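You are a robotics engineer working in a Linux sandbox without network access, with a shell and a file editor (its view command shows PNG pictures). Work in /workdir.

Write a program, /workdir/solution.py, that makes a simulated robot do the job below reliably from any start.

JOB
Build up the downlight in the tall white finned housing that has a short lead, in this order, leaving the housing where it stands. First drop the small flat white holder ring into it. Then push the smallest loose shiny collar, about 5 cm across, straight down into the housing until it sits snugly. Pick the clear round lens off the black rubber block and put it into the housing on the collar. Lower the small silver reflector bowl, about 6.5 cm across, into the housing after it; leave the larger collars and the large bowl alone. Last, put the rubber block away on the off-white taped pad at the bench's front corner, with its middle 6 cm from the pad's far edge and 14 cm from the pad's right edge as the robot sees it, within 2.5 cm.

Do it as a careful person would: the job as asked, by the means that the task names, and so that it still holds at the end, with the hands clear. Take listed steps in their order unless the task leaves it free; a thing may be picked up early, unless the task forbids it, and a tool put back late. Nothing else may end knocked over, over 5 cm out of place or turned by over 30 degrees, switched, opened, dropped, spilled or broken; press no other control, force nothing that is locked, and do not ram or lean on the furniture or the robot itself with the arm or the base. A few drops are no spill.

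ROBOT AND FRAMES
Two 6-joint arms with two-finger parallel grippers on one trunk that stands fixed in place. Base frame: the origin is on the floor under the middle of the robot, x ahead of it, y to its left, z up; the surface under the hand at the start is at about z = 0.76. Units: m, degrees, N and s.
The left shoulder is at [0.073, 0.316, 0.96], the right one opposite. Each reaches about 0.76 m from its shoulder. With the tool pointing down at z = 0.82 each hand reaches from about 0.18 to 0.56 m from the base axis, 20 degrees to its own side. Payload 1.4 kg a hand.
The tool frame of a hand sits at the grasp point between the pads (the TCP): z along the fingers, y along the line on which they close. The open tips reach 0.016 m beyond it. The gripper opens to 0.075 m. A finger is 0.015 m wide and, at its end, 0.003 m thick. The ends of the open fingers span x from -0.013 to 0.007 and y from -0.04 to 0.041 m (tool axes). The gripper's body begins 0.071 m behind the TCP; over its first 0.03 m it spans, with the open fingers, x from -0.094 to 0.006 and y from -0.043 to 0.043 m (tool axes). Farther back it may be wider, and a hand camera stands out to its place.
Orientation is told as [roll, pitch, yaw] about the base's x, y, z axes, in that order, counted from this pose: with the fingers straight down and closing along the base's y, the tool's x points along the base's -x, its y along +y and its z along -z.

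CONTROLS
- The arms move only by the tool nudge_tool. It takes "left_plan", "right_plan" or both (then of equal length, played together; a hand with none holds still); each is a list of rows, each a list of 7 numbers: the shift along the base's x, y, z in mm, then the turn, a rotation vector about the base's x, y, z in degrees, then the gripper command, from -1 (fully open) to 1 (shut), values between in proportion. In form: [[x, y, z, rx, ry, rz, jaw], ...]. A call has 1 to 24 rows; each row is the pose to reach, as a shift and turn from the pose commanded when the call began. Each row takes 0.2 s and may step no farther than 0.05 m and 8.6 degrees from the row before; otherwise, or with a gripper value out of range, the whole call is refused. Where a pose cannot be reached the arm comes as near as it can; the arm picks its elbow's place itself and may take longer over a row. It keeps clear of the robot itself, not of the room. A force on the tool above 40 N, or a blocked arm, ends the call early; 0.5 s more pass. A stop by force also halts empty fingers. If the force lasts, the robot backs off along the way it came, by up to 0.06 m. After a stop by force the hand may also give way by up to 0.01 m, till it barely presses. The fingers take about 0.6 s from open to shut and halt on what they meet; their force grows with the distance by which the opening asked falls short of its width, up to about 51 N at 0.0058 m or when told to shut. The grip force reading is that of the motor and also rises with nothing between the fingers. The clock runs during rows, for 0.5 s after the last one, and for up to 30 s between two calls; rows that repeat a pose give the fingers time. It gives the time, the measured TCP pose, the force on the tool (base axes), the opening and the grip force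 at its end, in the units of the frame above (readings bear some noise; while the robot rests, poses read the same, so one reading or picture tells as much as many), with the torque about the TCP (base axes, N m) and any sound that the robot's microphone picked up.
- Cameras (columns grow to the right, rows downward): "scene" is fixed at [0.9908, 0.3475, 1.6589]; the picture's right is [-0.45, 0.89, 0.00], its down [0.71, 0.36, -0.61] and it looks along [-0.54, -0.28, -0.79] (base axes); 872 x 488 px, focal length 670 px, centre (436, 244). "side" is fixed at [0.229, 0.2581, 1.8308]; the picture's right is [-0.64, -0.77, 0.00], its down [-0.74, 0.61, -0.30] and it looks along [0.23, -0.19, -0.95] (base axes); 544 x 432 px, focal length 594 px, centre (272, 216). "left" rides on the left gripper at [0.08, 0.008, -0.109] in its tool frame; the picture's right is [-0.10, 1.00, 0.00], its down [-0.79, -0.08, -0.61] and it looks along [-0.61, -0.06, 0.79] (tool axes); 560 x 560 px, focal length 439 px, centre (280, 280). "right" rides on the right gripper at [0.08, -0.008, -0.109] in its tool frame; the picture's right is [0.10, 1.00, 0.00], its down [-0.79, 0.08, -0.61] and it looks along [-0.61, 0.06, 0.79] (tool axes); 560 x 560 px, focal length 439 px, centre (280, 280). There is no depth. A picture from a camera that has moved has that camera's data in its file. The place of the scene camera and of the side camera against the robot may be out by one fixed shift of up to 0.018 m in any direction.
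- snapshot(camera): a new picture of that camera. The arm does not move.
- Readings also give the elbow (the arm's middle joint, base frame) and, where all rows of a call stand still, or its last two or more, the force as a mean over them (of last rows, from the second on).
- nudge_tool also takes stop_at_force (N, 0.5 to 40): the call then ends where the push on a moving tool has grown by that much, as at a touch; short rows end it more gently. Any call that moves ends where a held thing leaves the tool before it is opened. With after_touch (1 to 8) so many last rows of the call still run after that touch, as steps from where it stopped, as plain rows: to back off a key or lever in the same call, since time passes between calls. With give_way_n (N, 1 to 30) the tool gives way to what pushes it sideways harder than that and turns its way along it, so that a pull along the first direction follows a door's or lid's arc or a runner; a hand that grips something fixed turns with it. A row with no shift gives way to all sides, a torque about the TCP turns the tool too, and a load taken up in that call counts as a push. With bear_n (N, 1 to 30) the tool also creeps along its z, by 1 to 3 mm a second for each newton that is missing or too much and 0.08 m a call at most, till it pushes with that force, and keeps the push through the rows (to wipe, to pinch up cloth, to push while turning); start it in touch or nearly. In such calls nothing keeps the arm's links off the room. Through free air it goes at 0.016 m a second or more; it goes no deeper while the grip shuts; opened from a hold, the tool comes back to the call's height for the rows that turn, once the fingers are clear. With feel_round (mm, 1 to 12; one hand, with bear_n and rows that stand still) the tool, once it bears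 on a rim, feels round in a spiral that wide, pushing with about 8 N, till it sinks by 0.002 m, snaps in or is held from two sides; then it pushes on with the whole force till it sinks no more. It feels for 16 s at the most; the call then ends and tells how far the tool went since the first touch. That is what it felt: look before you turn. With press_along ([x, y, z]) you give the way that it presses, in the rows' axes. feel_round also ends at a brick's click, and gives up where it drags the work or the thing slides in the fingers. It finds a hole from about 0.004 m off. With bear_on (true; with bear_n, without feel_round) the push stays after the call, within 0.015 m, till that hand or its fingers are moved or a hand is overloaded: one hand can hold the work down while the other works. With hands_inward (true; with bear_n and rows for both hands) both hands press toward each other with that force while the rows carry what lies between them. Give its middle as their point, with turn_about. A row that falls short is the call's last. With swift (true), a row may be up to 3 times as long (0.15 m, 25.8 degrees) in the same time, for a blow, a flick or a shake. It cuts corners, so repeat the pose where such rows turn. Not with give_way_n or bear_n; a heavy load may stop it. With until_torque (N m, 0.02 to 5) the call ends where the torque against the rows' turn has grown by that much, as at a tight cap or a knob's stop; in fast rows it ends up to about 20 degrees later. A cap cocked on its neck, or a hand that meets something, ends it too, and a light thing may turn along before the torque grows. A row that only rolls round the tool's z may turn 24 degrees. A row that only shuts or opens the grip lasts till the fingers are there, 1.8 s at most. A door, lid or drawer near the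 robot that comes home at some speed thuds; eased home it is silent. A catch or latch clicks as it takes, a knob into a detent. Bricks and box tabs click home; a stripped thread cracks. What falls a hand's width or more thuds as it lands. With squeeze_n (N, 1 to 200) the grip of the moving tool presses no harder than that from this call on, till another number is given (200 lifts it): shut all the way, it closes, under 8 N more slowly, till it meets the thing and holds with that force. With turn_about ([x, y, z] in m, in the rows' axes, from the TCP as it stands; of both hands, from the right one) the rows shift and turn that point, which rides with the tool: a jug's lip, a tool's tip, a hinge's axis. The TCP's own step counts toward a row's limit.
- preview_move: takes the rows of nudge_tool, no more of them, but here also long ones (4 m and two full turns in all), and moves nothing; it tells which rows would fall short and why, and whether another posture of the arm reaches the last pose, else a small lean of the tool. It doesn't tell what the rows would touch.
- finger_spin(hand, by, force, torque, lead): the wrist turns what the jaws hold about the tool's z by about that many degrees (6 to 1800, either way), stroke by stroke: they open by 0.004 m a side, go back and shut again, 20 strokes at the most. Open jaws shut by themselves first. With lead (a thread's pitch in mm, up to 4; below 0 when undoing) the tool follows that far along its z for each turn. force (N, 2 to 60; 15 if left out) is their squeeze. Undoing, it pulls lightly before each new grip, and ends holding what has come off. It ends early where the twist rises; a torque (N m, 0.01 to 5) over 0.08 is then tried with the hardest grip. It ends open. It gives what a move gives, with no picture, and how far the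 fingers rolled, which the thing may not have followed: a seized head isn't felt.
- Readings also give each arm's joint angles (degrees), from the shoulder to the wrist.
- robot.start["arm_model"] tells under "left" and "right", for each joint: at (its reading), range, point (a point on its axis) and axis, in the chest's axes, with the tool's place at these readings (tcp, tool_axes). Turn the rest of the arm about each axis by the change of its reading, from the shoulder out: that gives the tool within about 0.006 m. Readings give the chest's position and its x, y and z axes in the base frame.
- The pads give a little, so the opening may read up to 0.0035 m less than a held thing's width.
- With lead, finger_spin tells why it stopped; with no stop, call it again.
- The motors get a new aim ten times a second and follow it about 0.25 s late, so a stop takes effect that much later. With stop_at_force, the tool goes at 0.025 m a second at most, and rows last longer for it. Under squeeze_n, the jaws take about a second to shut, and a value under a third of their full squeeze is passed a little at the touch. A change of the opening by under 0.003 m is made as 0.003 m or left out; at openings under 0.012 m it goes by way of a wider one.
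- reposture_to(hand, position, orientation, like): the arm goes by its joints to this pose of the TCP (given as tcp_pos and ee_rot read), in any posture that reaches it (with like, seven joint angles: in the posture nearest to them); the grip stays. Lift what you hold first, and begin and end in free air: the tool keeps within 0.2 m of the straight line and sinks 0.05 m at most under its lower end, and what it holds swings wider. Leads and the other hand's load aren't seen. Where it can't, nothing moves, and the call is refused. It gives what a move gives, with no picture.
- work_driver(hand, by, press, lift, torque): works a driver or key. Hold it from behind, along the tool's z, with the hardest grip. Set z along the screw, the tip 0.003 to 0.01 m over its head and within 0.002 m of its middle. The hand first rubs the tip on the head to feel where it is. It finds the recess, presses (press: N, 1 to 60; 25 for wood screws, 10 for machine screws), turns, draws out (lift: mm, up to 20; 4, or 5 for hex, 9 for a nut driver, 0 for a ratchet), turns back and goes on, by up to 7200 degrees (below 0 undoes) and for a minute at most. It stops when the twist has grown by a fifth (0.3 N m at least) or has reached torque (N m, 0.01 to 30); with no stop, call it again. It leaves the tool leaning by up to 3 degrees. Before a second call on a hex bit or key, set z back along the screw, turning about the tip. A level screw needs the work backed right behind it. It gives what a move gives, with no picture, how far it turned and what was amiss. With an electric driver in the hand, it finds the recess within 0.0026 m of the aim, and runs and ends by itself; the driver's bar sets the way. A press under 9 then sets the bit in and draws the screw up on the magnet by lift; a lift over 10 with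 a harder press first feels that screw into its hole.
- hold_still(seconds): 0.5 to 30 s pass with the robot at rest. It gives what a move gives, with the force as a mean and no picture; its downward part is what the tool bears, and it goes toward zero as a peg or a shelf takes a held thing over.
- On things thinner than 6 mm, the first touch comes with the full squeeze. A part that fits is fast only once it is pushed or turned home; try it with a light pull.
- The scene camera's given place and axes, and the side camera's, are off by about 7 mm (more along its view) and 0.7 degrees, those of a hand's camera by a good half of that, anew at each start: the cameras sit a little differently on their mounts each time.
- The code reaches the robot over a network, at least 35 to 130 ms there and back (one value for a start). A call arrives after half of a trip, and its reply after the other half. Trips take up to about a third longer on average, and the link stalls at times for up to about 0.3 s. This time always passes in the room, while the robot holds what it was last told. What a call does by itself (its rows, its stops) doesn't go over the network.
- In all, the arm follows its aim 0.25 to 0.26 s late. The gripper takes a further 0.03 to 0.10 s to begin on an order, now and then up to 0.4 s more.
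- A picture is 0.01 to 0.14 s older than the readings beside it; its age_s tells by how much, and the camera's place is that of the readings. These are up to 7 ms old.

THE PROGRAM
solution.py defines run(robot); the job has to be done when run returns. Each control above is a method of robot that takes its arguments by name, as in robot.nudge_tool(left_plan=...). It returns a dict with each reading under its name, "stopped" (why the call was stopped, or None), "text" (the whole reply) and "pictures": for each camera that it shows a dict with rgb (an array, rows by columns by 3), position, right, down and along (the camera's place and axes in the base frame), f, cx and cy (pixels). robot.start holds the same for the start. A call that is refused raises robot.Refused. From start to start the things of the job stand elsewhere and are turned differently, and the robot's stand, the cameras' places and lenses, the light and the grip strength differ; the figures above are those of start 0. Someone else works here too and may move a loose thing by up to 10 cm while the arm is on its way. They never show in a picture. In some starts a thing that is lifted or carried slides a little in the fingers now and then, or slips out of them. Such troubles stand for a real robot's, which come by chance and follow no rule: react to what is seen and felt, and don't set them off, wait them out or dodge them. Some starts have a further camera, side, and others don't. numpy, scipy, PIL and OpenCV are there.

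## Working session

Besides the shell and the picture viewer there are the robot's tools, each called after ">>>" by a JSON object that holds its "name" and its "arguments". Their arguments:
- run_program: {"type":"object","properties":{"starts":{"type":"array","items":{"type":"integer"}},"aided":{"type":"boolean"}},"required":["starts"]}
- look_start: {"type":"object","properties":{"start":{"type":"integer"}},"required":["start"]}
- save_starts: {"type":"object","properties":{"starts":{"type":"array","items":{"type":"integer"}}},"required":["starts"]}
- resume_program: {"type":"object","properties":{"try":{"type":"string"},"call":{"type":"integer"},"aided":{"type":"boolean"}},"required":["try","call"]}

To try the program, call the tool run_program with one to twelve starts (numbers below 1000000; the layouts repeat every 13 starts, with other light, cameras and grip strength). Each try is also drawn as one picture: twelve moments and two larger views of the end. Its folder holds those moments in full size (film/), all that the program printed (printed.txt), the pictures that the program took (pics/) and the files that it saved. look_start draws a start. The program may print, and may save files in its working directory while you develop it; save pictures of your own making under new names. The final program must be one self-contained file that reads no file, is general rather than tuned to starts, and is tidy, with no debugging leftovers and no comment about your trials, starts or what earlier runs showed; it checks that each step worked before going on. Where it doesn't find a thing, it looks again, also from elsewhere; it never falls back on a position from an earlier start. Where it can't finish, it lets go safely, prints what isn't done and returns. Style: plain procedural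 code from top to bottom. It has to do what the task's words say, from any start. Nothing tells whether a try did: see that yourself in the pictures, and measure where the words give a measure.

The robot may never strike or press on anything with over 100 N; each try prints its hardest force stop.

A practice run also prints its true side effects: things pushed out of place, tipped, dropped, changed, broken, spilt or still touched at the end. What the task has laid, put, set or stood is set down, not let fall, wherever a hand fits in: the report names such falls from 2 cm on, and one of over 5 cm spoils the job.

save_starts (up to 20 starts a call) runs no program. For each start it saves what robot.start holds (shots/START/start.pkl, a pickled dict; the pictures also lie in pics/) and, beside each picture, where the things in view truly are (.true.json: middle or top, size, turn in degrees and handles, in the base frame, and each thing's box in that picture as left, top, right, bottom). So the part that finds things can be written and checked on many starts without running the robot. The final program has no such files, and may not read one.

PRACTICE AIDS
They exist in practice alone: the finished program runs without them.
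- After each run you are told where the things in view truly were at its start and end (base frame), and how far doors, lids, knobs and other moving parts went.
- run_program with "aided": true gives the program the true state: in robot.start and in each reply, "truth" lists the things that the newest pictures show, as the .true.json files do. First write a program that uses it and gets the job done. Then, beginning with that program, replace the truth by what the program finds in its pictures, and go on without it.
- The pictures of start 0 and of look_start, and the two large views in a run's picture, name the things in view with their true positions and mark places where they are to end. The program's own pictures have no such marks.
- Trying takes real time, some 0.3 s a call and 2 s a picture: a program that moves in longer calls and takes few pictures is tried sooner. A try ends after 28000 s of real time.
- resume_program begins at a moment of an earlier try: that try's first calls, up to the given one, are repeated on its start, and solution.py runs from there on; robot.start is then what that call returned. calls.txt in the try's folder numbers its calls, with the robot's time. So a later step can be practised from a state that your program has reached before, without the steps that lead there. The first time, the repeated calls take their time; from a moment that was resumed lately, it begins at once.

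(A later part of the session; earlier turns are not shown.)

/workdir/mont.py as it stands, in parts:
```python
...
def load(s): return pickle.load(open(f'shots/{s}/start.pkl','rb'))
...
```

View /tmp/m_a.png

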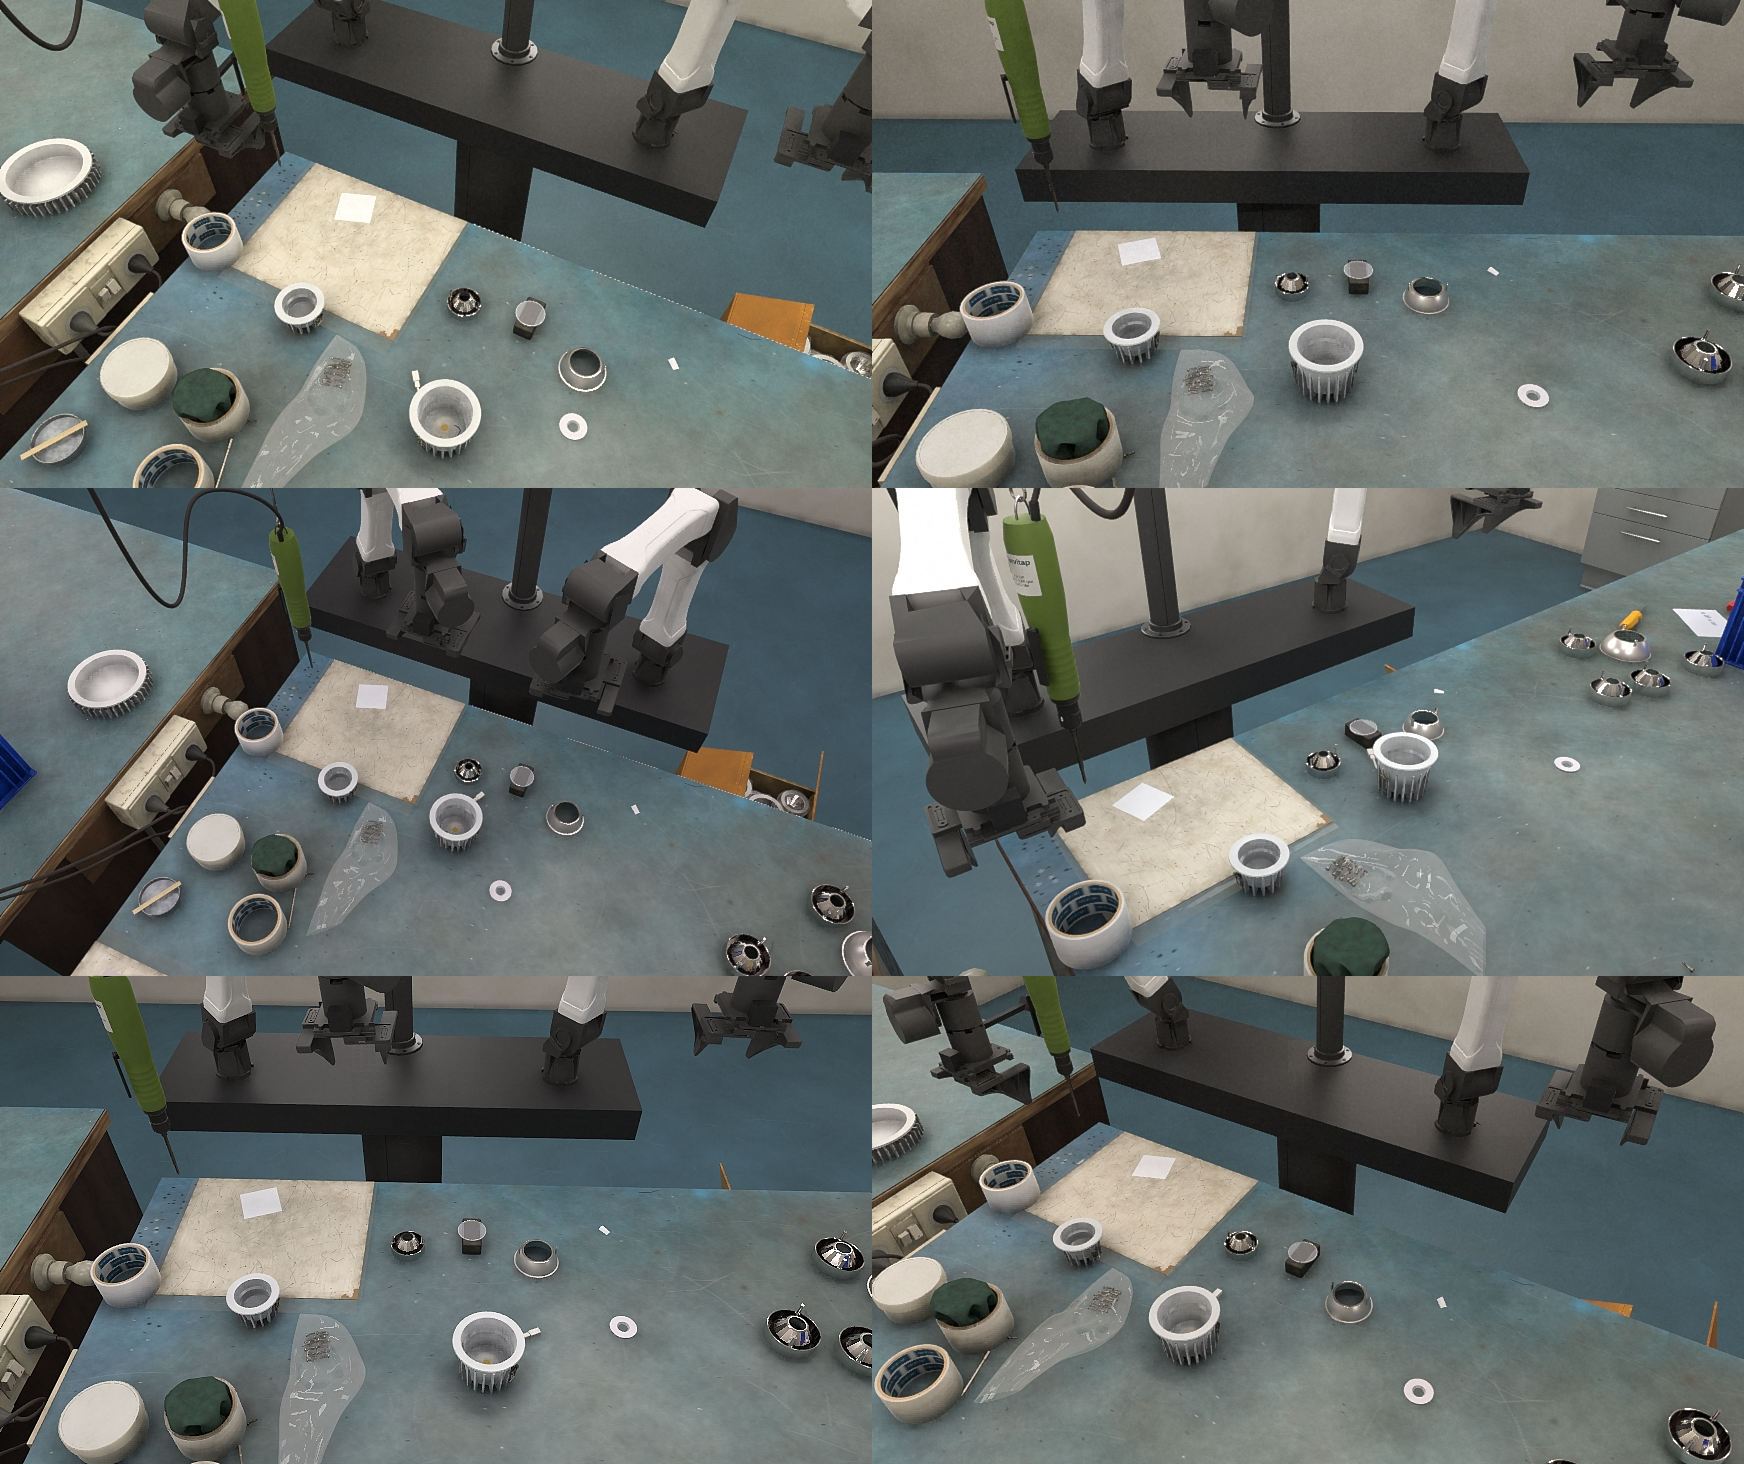

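View /tmp/m_b.png

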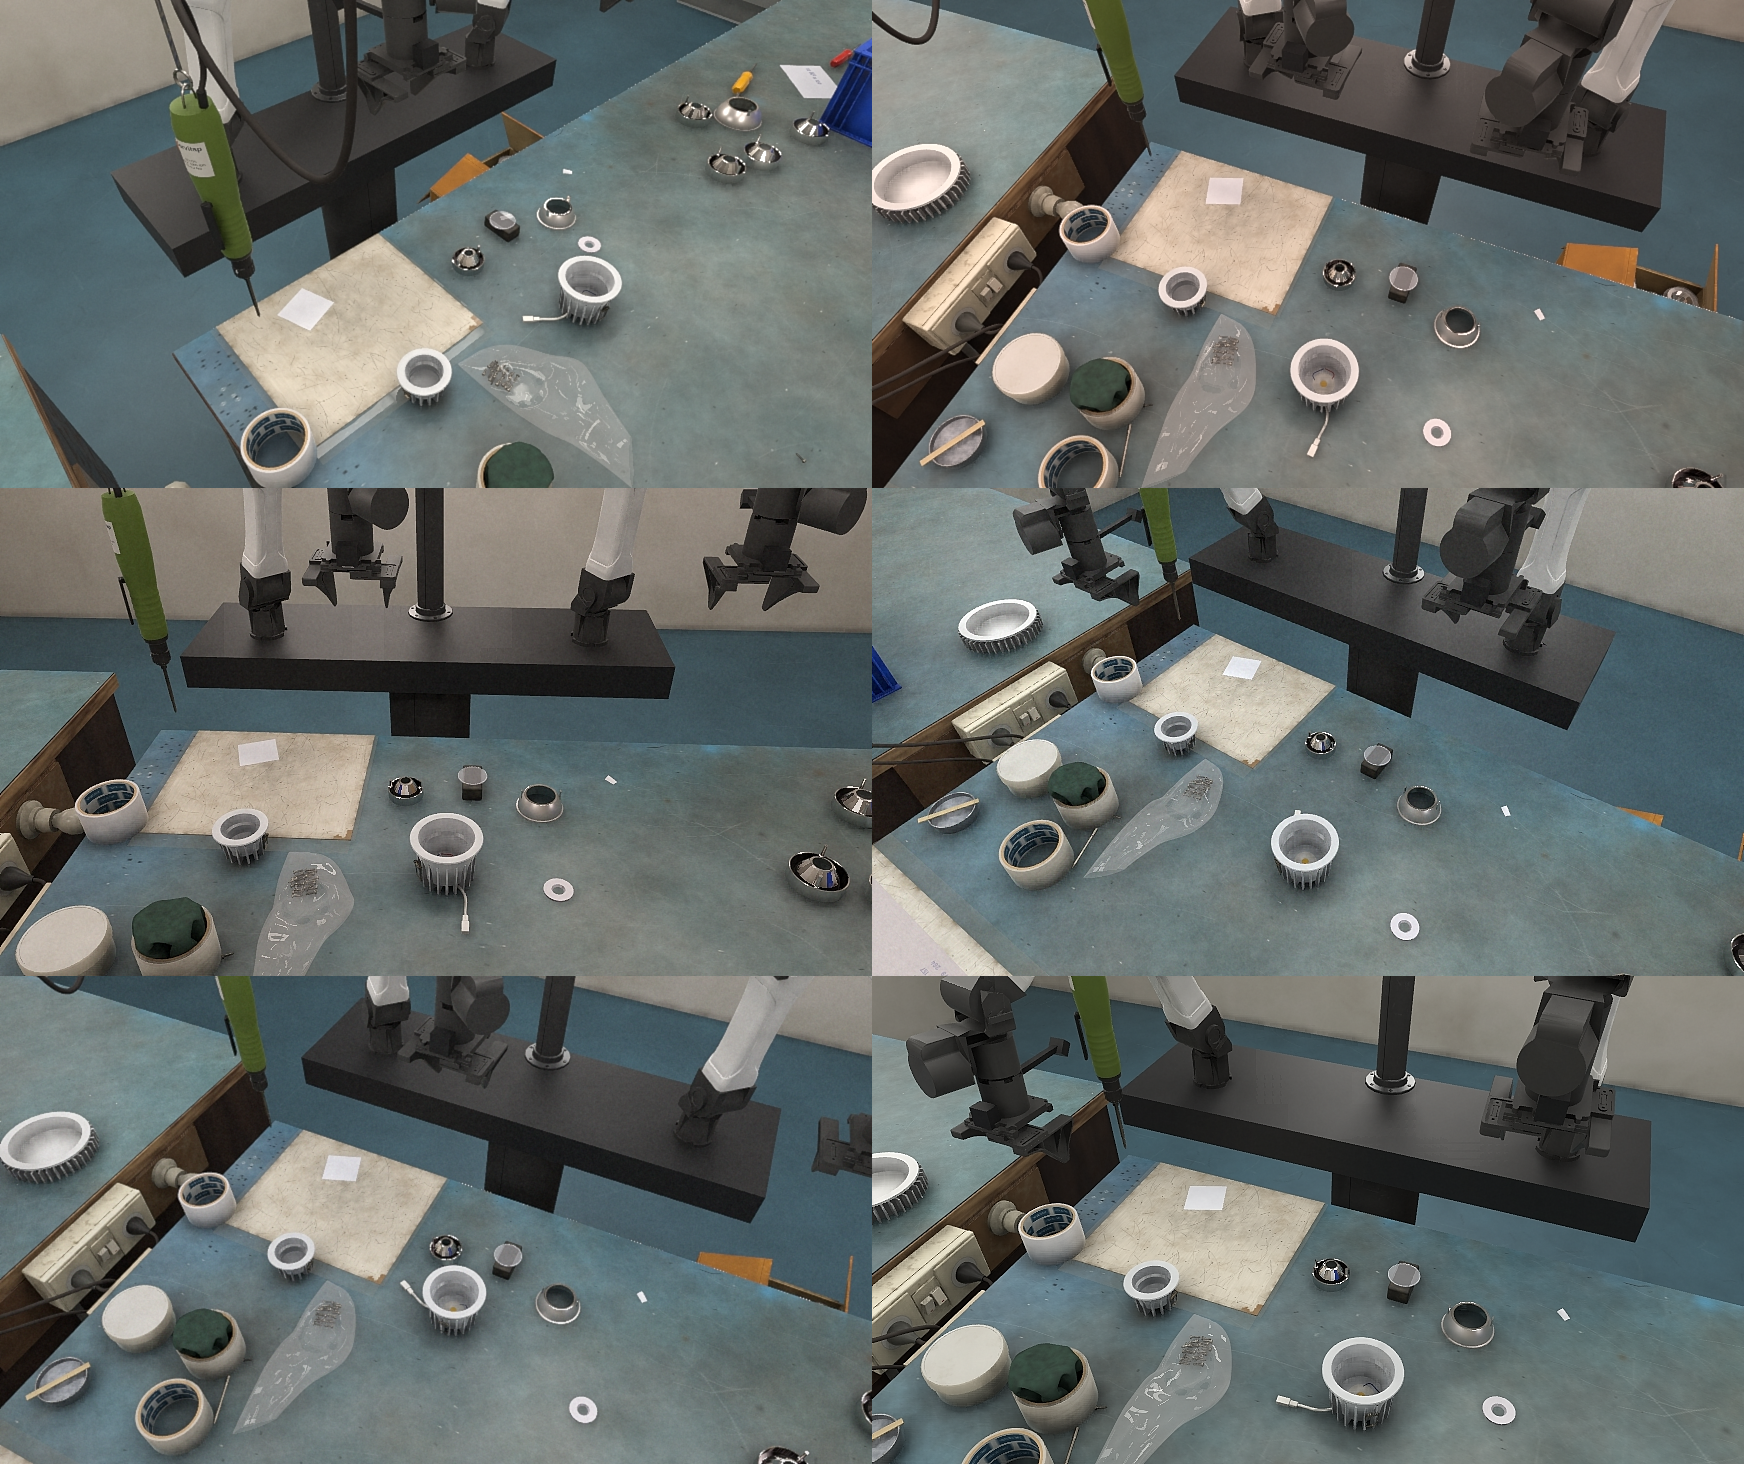

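View /tmp/m_c.png

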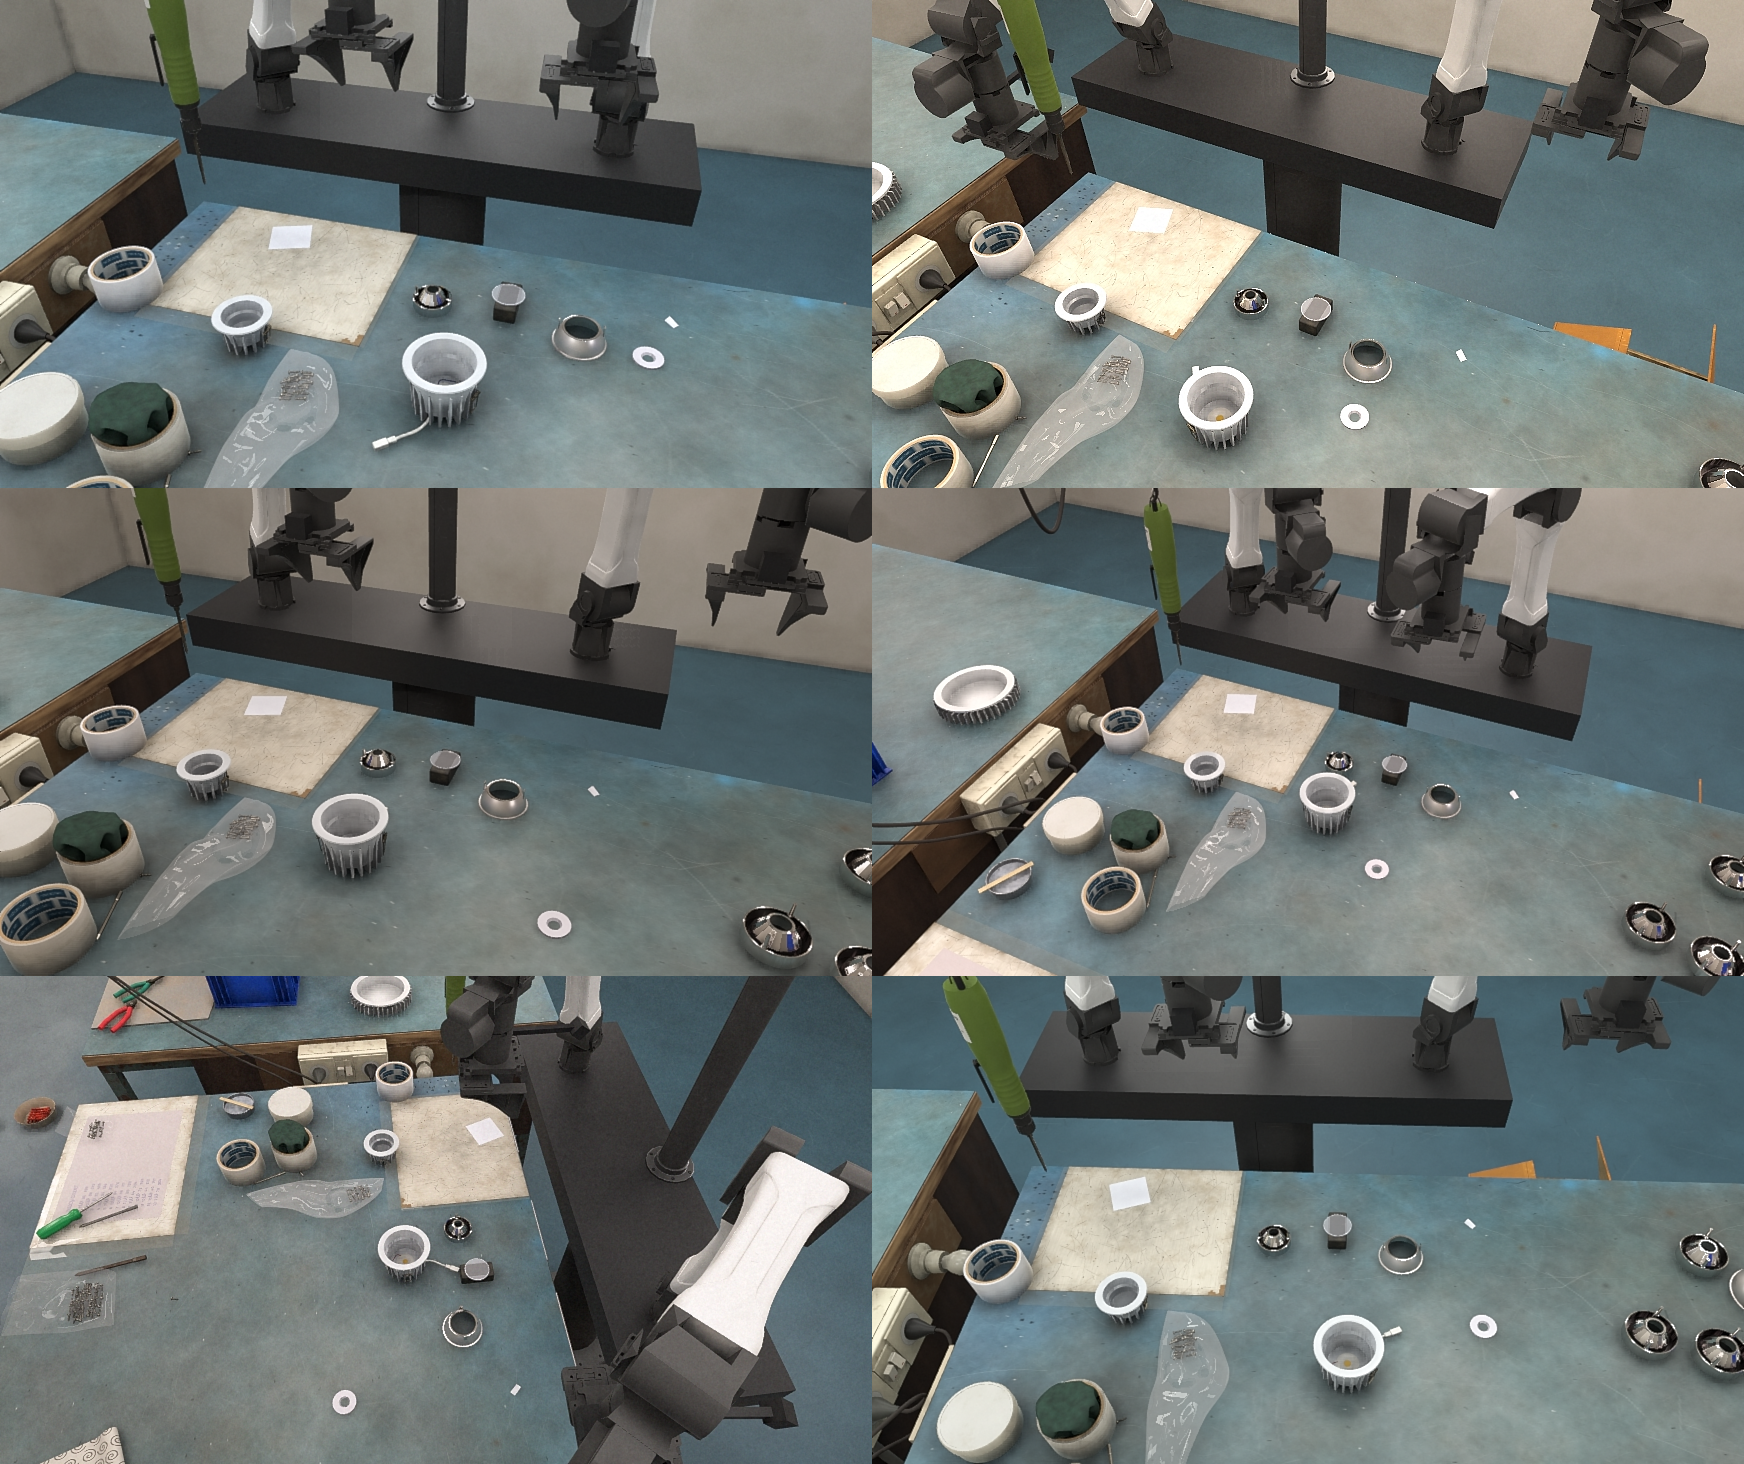

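```bash
cd /workdir; mkdir -p dev; cat > dev/base.py <<'E'
import numpy as np, json, pickle, cv2
from scipy.spatial.transform import Rotation as Rot
R0=np.diag([-1.,1,-1])
class A:
    def __init__(s,robot,hand='left'):
        s.r=robot; s.h=hand; s.last=robot.start; s.jaw=-1.; s.n=0; s.log=[]
    def pos(s): return np.array(s.last[s.h+'_tcp_pos'])
    def rot(s): return Rot.from_euler('xyz',s.last[s.h+'_ee_rot'],degrees=True)
    def nudge(s,d=(0,0,0),rv=(0,0,0),jaw=None,step=.03,hold=0,**k):
        d=np.array(d,float); rv=np.array(rv,float)
        if jaw is not None: s.jaw=jaw
        n=int(max(1,np.ceil(np.linalg.norm(d)/step),np.ceil(np.linalg.norm(rv)/7)))
        n=min(n,24-hold)
        rows=[[*(d*1000*i/n),*(rv*i/n),s.jaw] for i in range(1,n+1)]
        rows+= [rows[-1]]*hold
        rows=[[float(x) for x in r] for r in rows]
        s.last=s.r.nudge_tool(**{s.h+'_plan':rows},**k)
        s.show('nudge')
        return s.last
    def show(s,t):
        l=s.last;h=s.h
        print(t,l['time'],l[h+'_tcp_pos'],l[h+'_ee_rot'],'F',l[h+'_wrist_force'],'gap',l[h+'_finger_gap'],l[h+'_gripper_force'],l.get('stopped'),list(l.get('pictures',{})))
    def goto(s,p,e=(0,0,0),it=2,**k):
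        for i in range(it):
            d=np.array(p)-s.pos()
            rv=(Rot.from_euler('xyz',e,degrees=True)*s.rot().inv()).as_rotvec(degrees=True)
            s.nudge(d,rv,**k)
    def snap(s,cam,tag=''):
        o=s.r.snapshot(camera=cam)
        p=o['pictures'][cam]
        s.log.append(dict(tag=tag,cam=cam,pic=p,read={k:v for k,v in s.last.items() if k not in('pictures',)},truth=o.get('truth')))
        return p
    def save(s): pickle.dump(s.log,open('log.pkl','wb'))
def truth(o):
    t=o['truth']
    if isinstance(t,dict) and 'things' in t: t=t['things']
    return {x['name']:x for x in t}
E
cat > dev/e1.py <<'E'
def run(robot):
    a=A(robot)
    print(type(robot.start['truth']), str(robot.start['truth'])[:600])
    T=truth(robot.start)
    a.goto([.35,.3,1.0])
    print(a.last['text'])
    print(a.last.keys())
    for n in ['holder ring','reflector','lens','reflector collar','downlight housing']:
        c=np.array(T[n]['centre']); top=T[n]['foot_top_z'][1]
        a.goto([c[0]-.03,c[1],.92],it=1)
        a.goto([c[0]-.015,c[1],top+.03],it=2)
        a.snap('left',n)
        a.goto([c[0]-.015,c[1],.92],it=1)
    c=np.array(T['downlight housing']['centre'])
    a.goto([c[0]+.0,c[1],.90],e=(0,30,0))
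    a.snap('left','h top')
    a.snap('scene','h top')
    a.goto([.5,.25,.92],e=(0,0,90))
    a.snap('scene','side')
    a.save()
E
cat dev/base.py dev/e1.py > solution.py
```

```text
(no output)
```

>>> {"name": "run_program", "arguments": {"starts": [1], "aided": true}}

```text
start 1: the program ran to its end; ended at 34 s after 34 calls; force stops 0; side effects: none; picture: runs/002_start1/film.png
truly, at the start (base frame, m): holder ring middle [0.569, 0.35, 0.762], turned 107.0 degrees; downlight housing middle [0.547, 0.088, 0.794], turned -76.0 degrees; reflector collar middle [0.36, 0.04, 0.774], turned -90.0 degrees; first housing mouth top [0.547, 0.088, 0.775], turned -68.0 degrees; lens middle [0.34, 0.14, 0.785], turned -90.0 degrees; reflector middle [0.38, 0.24, 0.776], turned -90.0 degrees; rubber block middle [0.34, 0.14, 0.772], turned -90.0 degrees; taped work pad top [0.334, -0.182, 0.762], turned -90.0 degrees; right torque collar middle [0.325, -0.305, 0.971], turned to 60.0 degrees (shut 0.0, open 200.0); electric screwdriver middle [0.326, -0.305, 1.085], turned -60.0 degrees; right driver bit middle [0.324, -0.305, 0.917], turned to -0.0 degrees (shut 0.0, open 360.0); right start lever middle [0.338, -0.326, 1.057], turned to -0.0 degrees (shut 0.0, open 4.0); tissue paper middle [0.264, -0.215, 0.762], its own corners [[0.224, -0.196, 0.762], [0.245, -0.255, 0.762], [0.303, -0.233, 0.762], [0.282, -0.175, 0.762]], 100% lying open; tissue paper middle [0.31, 0.356, 0.762], its own corners [[0.301, 0.353, 0.764], [0.306, 0.347, 0.76], [0.319, 0.358, 0.76], [0.313, 0.365, 0.76]], 100% lying open; small downlight housing middle [0.491, -0.169, 0.783], turned -90.0 degrees; large reflector collar middle [0.368, 0.702, 0.78],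 turned -22.0 degrees
truly, at the end (base frame, m): holder ring middle [0.569, 0.35, 0.762], turned 107.0 degrees; downlight housing middle [0.547, 0.088, 0.794], turned -76.0 degrees; reflector collar middle [0.36, 0.04, 0.774], turned -90.0 degrees; first housing mouth top [0.547, 0.088, 0.775], turned -68.0 degrees; lens middle [0.34, 0.14, 0.785], turned -90.0 degrees; reflector middle [0.38, 0.24, 0.776], turned -90.0 degrees; rubber block middle [0.34, 0.14, 0.772], turned -90.0 degrees; taped work pad top [0.334, -0.182, 0.762], turned -90.0 degrees; lead connector middle [0.46, 0.086, 0.763], turned -106.0 degrees; downlight lead middle [0.498, 0.078, 0.764]; right torque collar middle [0.325, -0.305, 0.971], turned to 60.0 degrees (shut 0.0, open 200.0); electric screwdriver middle [0.326, -0.305, 1.085], turned -60.0 degrees; right driver bit middle [0.324, -0.305, 0.917], turned to -0.0 degrees (shut 0.0, open 360.0); tissue paper middle [0.31, 0.356, 0.762], its own corners [[0.301, 0.353, 0.764], [0.306, 0.347, 0.76], [0.319, 0.358, 0.76], [0.313, 0.365, 0.76]], 100% lying open; right start lever middle [0.338, -0.326, 1.057], turned to -0.0 degrees (shut 0.0, open 4.0); tissue paper middle [0.264, -0.215, 0.762], its own corners [[0.224, -0.196, 0.762], [0.245, -0.255, 0.762], [0.303, -0.233, 0.762], [0.282, -0.175, 0.762]], 100% lying open
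truly, parts that move: right torque collar turns from 0 (shut) to 200 (open) degrees: 60 at the start, 60 to 60 on the way, 60 at the end; right driver bit turns from 0 (shut) to 360 (open) degrees: -0 at the start, -0 to -0 on the way, -0 at the end; right start lever turns from 0 (shut) to 4 (open) degrees: -0 at the start, -0 to -0 on the way, -0 at the end
rot', 'right_wrist_force', 'right_ft_torque', 'right_finger_gap', 'right_gripper_force', 'right_joint angles', 'right_elbow', "left joints allow a turn about the tool's z of", 'chest position', 'chest axes', 'truth', 'pictures'])
nudge 5.0 [0.4806, 0.3326, 0.9486] [0.3, -0.6, 0.2] F [-11.8, -1.6, -3.6] gap 0.075 0.1 None []
nudge 7.0 [0.5426, 0.3471, 0.8196] [0.3, -0.6, -0.2] F [-4.8, -0.8, 2.0] gap 0.075 0.0 None []
nudge 7.8 [0.5416, 0.3476, 0.8095] [0.3, 0.0, -0.2] F [-3.3, -0.1, 1.0] gap 0.075 0.0 None []
nudge 8.8 [0.5407, 0.3475, 0.8128] [0.3, 0.3, -0.2] F [1.1, -0.7, -0.7] gap 0.075 0.0 None []
nudge 11.2 [0.3533, 0.2442, 0.9183] [0.1, 0.0, -0.1] F [7.8, 0.6, 0.9] gap 0.075 0.0 None []
nudge 12.6 [0.3652, 0.2394, 0.8298] [-0.1, -0.8, -0.2] F [-0.2, 0.6, 2.2] gap 0.075 0.0 None []
nudge 13.3 [0.3631, 0.2402, 0.8213] [0.1, 0.3, 0.0] F [-1.9, -0.5, 2.7] gap 0.075 0.1 None []
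nudge 14.8 [0.3614, 0.2414, 0.9111] [0.2, 1.2, 0.2] F [-0.6, -0.3, -1.8] gap 0.075 0.1 None []
nudge 16.3 [0.3138, 0.1377, 0.9239] [-0.2, -0.4, -0.1] F [8.0, -3.4, 1.0] gap 0.075 0.0 None []
nudge 17.7 [0.326, 0.1363, 0.8232] [-0.6, -0.9, 0.3] F [2.0, -1.4, 2.1] gap 0.075 0.1 None []
nudge 18.5 [0.3238, 0.1405, 0.8165] [-0.1, -0.2, 0.1] F [-0.9, -1.2, 1.4] gap 0.075 0.0 None []
nudge 20.0 [0.3212, 0.1438, 0.9114] [0.9, 1.6, 0.1] F [-0.9, -0.9, -2.2] gap 0.075 0.0 None []
nudge 21.2 [0.3297, 0.0691, 0.9227] [-0.5, -0.6, -0.2] F [-5.3, 4.8, -2.1] gap 0.075 0.1 None []
nudge 22.6 [0.3481, 0.042, 0.8236] [-0.4, -0.5, -0.3] F [0.7, 0.5, 2.1] gap 0.075 0.0 None []
nudge 23.4 [0.344, 0.04, 0.8175] [0.1, 0.2, 0.1] F [-1.5, 2.3, -0.4] gap 0.075 0.1 None []
nudge 24.2 [0.344, 0.0402, 0.8176] [0.1, 0.2, 0.1] F [-0.5, 1.6, 0.5] gap 0.075 0.0 None []
nudge 26.0 [0.4648, 0.0716, 0.8903] [-0.1, -0.4, 0.4] F [-3.1, 1.0, -0.4] gap 0.075 0.0 None []
nudge 26.8 [0.4694, 0.0741, 0.8811] [0.2, -0.2, 0.4] F [4.4, -3.0, 0.1] gap 0.075 0.1 None []
nudge 27.6 [0.4719, 0.0755, 0.8847] [-0.1, -0.7, 0.5] F [-10.4, 4.8, -0.4] gap 0.075 0.1 None []
nudge 28.5 [0.4741, 0.0751, 0.8846] [-0.3, -1.0, 0.5] F [-5.8, 1.5, -1.2] gap 0.075 0.1 None []
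nudge 29.3 [0.4754, 0.0761, 0.8841] [-0.4, -1.1, 0.1] F [-8.5, 4.0, -0.6] gap 0.075 0.1 None []
nudge 30.1 [0.4724, 0.0773, 0.8777] [0.1, -0.1, 0.1] F [1.9, -2.5, 0.9] gap 0.075 0.0 None []
nudge 33.5 [0.5024, 0.253, 0.918] [0.5, 0.0, 89.4] F [9.3, -1.1, 1.6] gap 0.075 0.1 None []
nudge 34.2 [0.499, 0.2511, 0.9205] [0.2, -0.1, 90.1] F [6.2, 0.3, 0.9] gap 0.075 0.0 None []
```

```bash
cd /workdir; ls runs/002_start1 runs/002_start1/pics; head -c 2500 runs/002_start1/printed.txt; python3 -c "
import pickle,cv2,numpy as np
L=pickle.load(open('runs/002_start1/log.pkl','rb'))
ims=[l['pic']['rgb'] for l in L if l['cam']=='left']
m=np.vstack([np.hstack(ims[:3]),np.hstack(ims[3:6])])
cv2.imwrite('/tmp/m.png',m[...,::-1])
"
```

```text
runs/002_start1:
calls.txt
film
film.png
log.pkl
pics
printed.txt
solution.py

runs/002_start1/pics:
000_left.json
000_left.png
000_right.json
000_right.png
000_scene.json
000_scene.png
000_side.json
000_side.png
007_left.json
007_left.png
013_left.json
013_left.png
019_left.json
019_left.png
025_left.json
025_left.png
030_left.json
030_left.png
035_left.json
035_left.png
036_scene.json
036_scene.png
039_scene.json
039_scene.png
<class 'list'> [{'name': 'holder ring', 'centre': [0.569, 0.35, 0.762], 'size': [0.038, 0.036, 0.003], 'yaw': 107.0, 'tilt': 0, 'foot_top_z': [0.76, 0.763]}, {'name': 'downlight housing', 'centre': [0.547, 0.088, 0.794], 'size': [0.093, 0.093, 0.068], 'yaw': -76.0, 'tilt': 0, 'foot_top_z': [0.76, 0.828]}, {'name': 'reflector collar', 'centre': [0.36, 0.04, 0.774], 'size': [0.053, 0.053, 0.028], 'yaw': -90.0, 'tilt': 0, 'foot_top_z': [0.76, 0.788]}, {'name': 'first housing mouth', 'top': [0.547, 0.088, 0.775], 'size': [0.071, 0.071], 'yaw': -68.0}, {'name': 'lens', 'centre': [0.34, 0.14, 0.785], 'size': [0.04
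nudge 2.4 [0.3481, 0.2987, 1.0003] [-0.3, -0.2, 0.0] F [-5.9, 1.7, -4.0] gap 0.075 0.0 None []
nudge 3.2 [0.3504, 0.299, 1.0005] [-0.3, 0.1, 0.1] F [-4.5, 0.5, -2.7] gap 0.075 0.1 None []
time: 3.2
left_tcp_pos: [0.3504, 0.299, 1.0005]
left_ee_rot: [-0.3, 0.1, 0.1]
left_wrist_force: [-4.5, 0.5, -2.7]
left_ft_torque: [-0.08, -0.07, -0.02]
left_finger_gap: 0.075
left_gripper_force: 0.1
left_joint angles: [0.0, 14.0, 0.0, 84.2, 82.0, 89.7, 0.0]
left_elbow: [0.144, 0.3, 1.2159]
right_tcp_pos: [0.2654, -0.061, 1.02]
right_ee_rot: [0.5, 0.0, 0.1]
right_wrist_force: [0.2, 0.9, -0.3]
right_ft_torque: [-0.02, 0.05, 0.02]
right_finger_gap: 0.075
right_gripper_force: 0.1
right_joint angles: [43.6, 16.8, 0.0, 76.2, 86.7, 89.6, 43.5]
right_elbow: [0.13, -0.2338, 1.2132]
left joints allow a turn about the tool's z of: [120.0, -120.0]
chest position: [0.0001, -0.0, 0.96]
chest axes: [[1.0, 0.0, 0.0], [0.0, 1.0, 0.0], [0.0, 0.0, 1.0]]
dict_keys(['stopped', 'text', 'time', 'left_tcp_pos', 'left_ee_rot', 'left_wrist_force', 'left_ft_torque', 'left_finger_gap', 'left_gripper_force', 'left_joint angles', 'left_elbow', 'right_tcp_pos', 'right_ee_rot', 'right_wrist_force', 'right_ft_torque', 'right_finger_gap', 'right_gripper_force', 'right_joint angles', 'right_elbow', "left joints allow a turn about the tool's z of", 'chest position', 'chest axes', 'truth', 'pictures'])
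nudge 5.0 [0.4806, 0.3326, 0.9486] [0.3, -0.6, 0.2] F [-11.8, -1.6, -3.6] gap 0.075 0.1 None []
nudge 7.0 [0.5426, 0.3471, 0.8196] [0.3, -0.6, -0.2] F [-4.8, -0.8, 2.0] gap 0.075 0.0 None []
nudge 7.8 [0.5416, 0.3476, 0.8095] [0.3, 0.0, -0.2] F [-3.3, -0.1, 1.0] gap 0.075 0.0 None []
nudge 8.8 [0.5407, 0.3475, 0.8128] [0.3, 0.3, -0.2] F [1.1, -0.7, -0.7] gap 0.075 0.0 None []
nudge 11.2 [0.3533, 0.2442, 0.9183] [0.1, 0.0, -0.1] F [7.8, 0.6, 0.9] gap 0.075 0.0 None []
nudge 12.6 [0.3652, 0.2394, 0.8298] [-0
```

View /tmp/m.png

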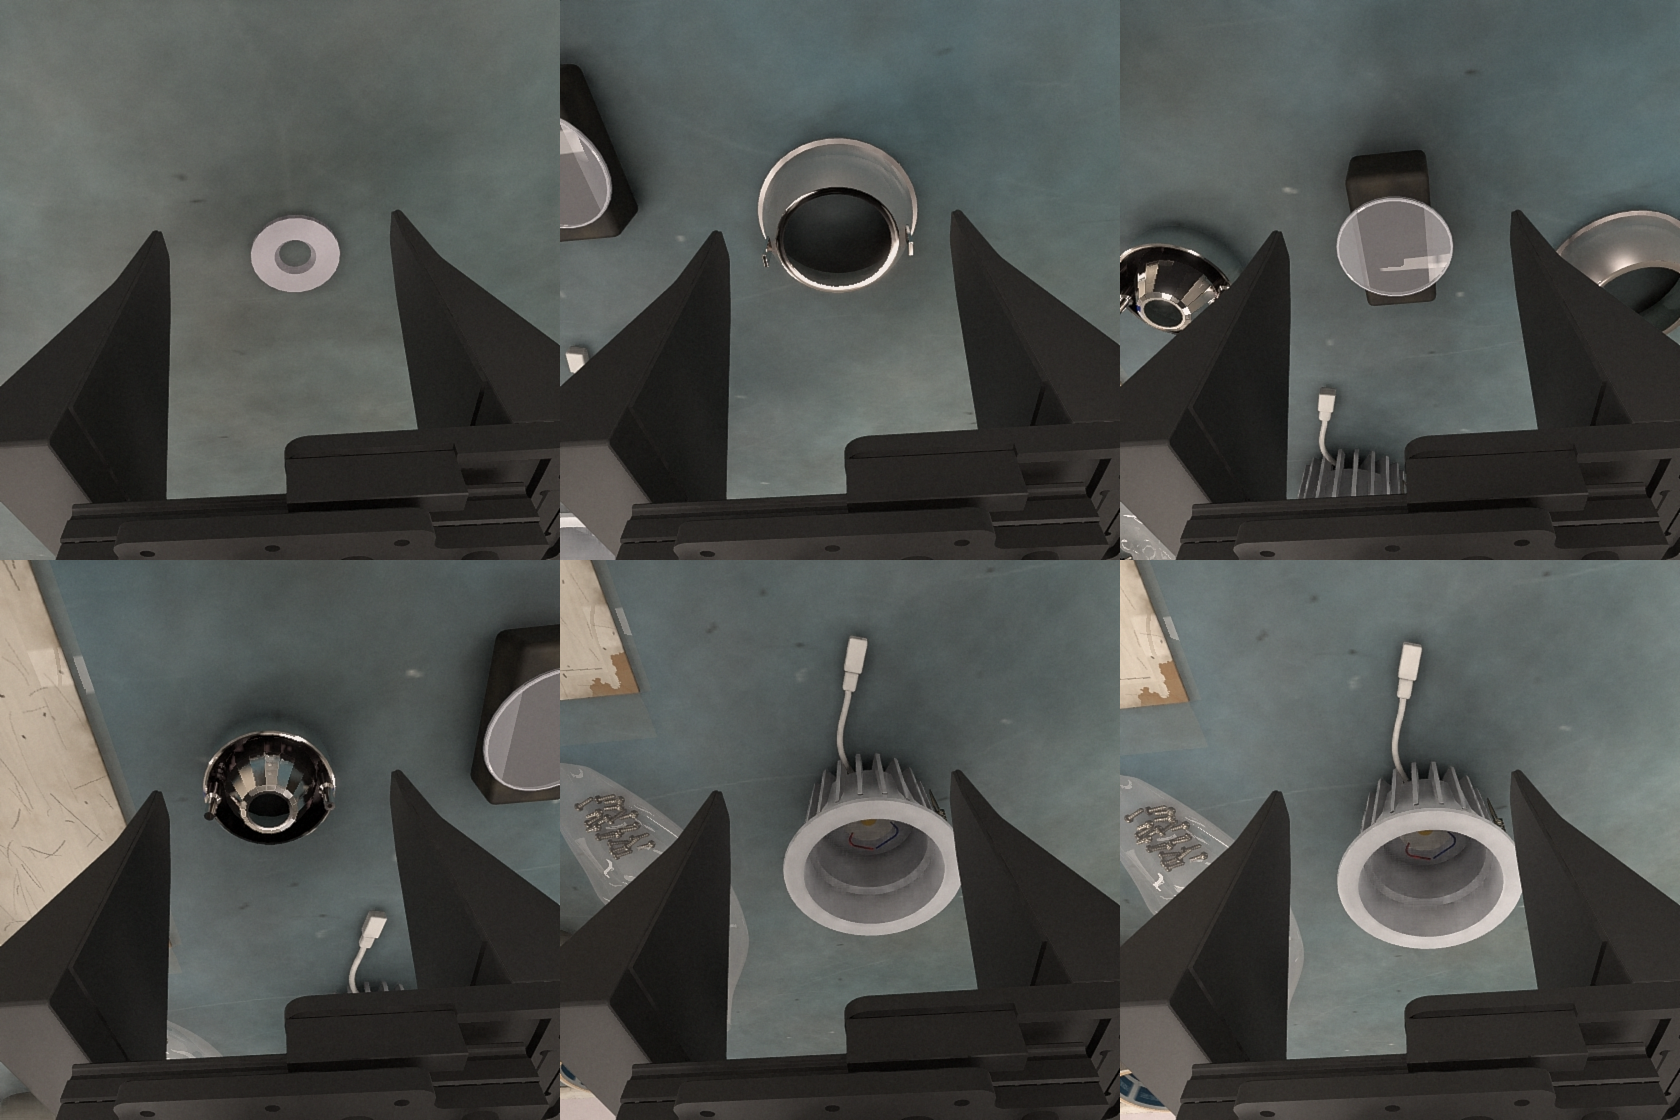

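```bash
cd /workdir; python3 -c "
import cv2,numpy as np
a=cv2.imread('start0/pics/000_scene.png')[410:436,440:680]
b=cv2.imread('start0/pics/000_side.png')[182:208,145:385]
c=cv2.imread('start0/pics/000_left.png')[437:463,78:318]
m=cv2.resize(np.vstack([a,b,c]),None,fx=6,fy=6,interpolation=cv2.INTER_NEAREST)
cv2.imwrite('/tmp/m.png',m)
s=cv2.imread('runs/002_start1/pics/039_scene.png'); cv2.imwrite('/tmp/m2.png',s)
"; ls runs/002_start1/film; cat runs/002_start1/calls.txt | head -5
```

```text
00_0s.png
01_7s.png
02_7s.png
03_13s.png
04_18s.png
05_23s.png
06_23s.png
07_28s.png
08_30s.png
09_34s.png
10_34s.png
11_34s.png
1 2.4 s nudge_tool
2 3.2 s nudge_tool
3 5.0 s nudge_tool
4 7.0 s nudge_tool
5 7.8 s nudge_tool
```

View /tmp/m.png

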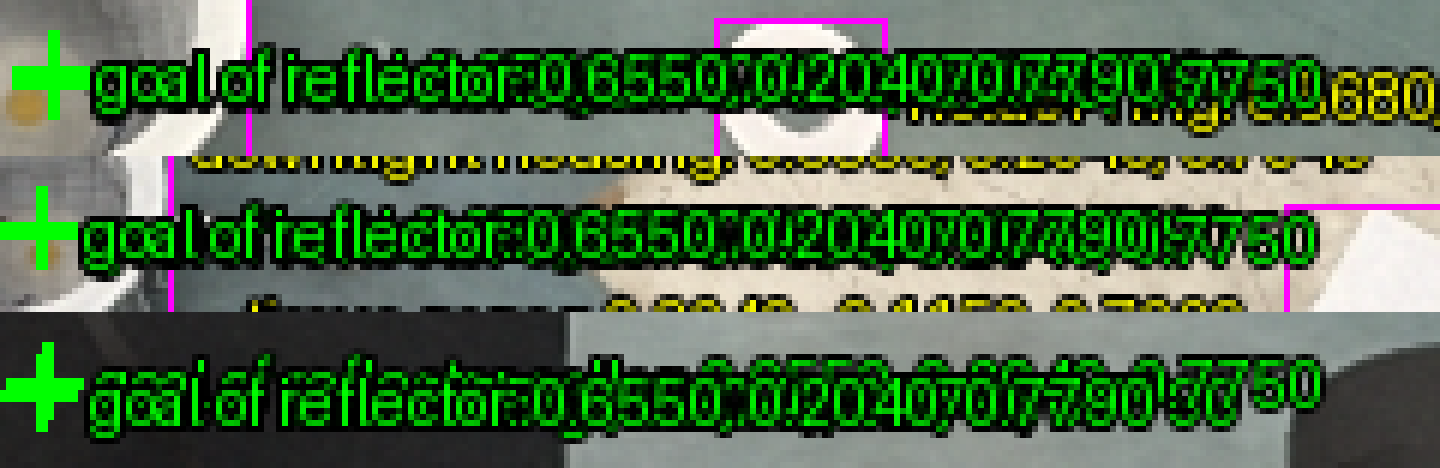

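View /tmp/m2.png

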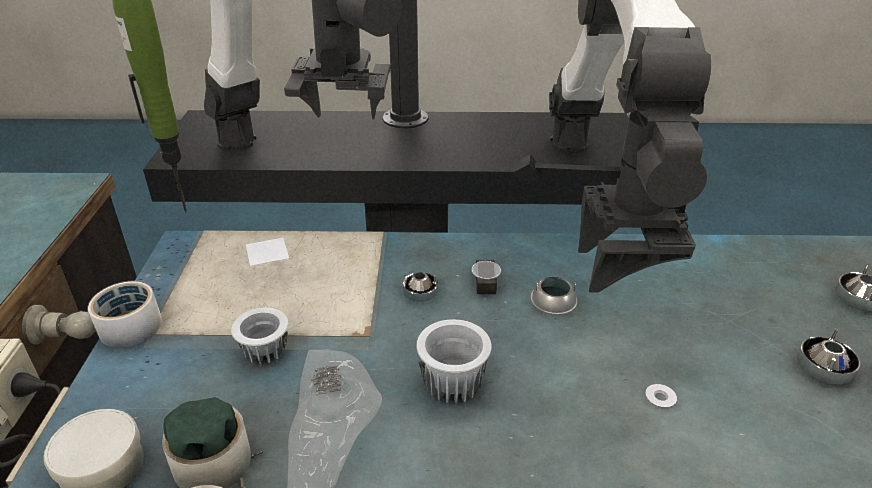

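```bash
cd /workdir; cat > dev/e2.py <<'E'
def E(yaw,tilt):
    return (Rot.from_euler('z',yaw,degrees=True)*Rot.from_euler('y',-tilt,degrees=True)).as_euler('xyz',degrees=True)
def run(robot):
    a=A(robot); b=A(robot,'right')
    T=truth(robot.start)
    a.goto([.40,.2,1.0])
    b.goto([.30,-.03,1.02],E(75,45))
    a.goto([.35,.13,.98],E(-15,0))
    b.snap('right','side open')
    a.nudge(jaw=1,hold=3)
    b.snap('right','side shut')
    a.snap('left','shut')
    a.goto([.35,.13,.98],E(-105,0))
    b.snap('right','back shut')
    a.nudge(jaw=0,hold=3)
    b.snap('right','back half')
    a.snap('left','half')
    a.nudge(jaw=-1,hold=3)
    b.snap('right','back open')
    a.goto([.4,.25,1.0],E(0,0))
    b.goto([.27,-.08,1.02],E(0,0))
    c=np.array(T['downlight housing']['centre'])
    a.goto([c[0]-.02,c[1]+.01,.87],E(-23,30))
    a.snap('left','h')
    a.goto([c[0]-.01,c[1]+.005,.84],E(-23,30))
    a.snap('left','h')
    a.snap('scene','h')
    a.goto([c[0]-.02,c[1]+.01,.9],E(-23,30))
    for n in ['reflector collar','reflector']:
        c=np.array(T[n]['centre'])
        a.goto([c[0]+.01,c[1],.9],E(-20,0),it=1)
        a.goto([c[0]-.01,c[1]+.004,.80],E(-20,30))
        a.snap('left',n)
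        a.goto([c[0]+.01,c[1],.9],E(-20,0),it=1)
    a.log+=b.log
    a.save()
E
cat dev/base.py dev/e2.py > solution.py
```

```text
(no output)
```

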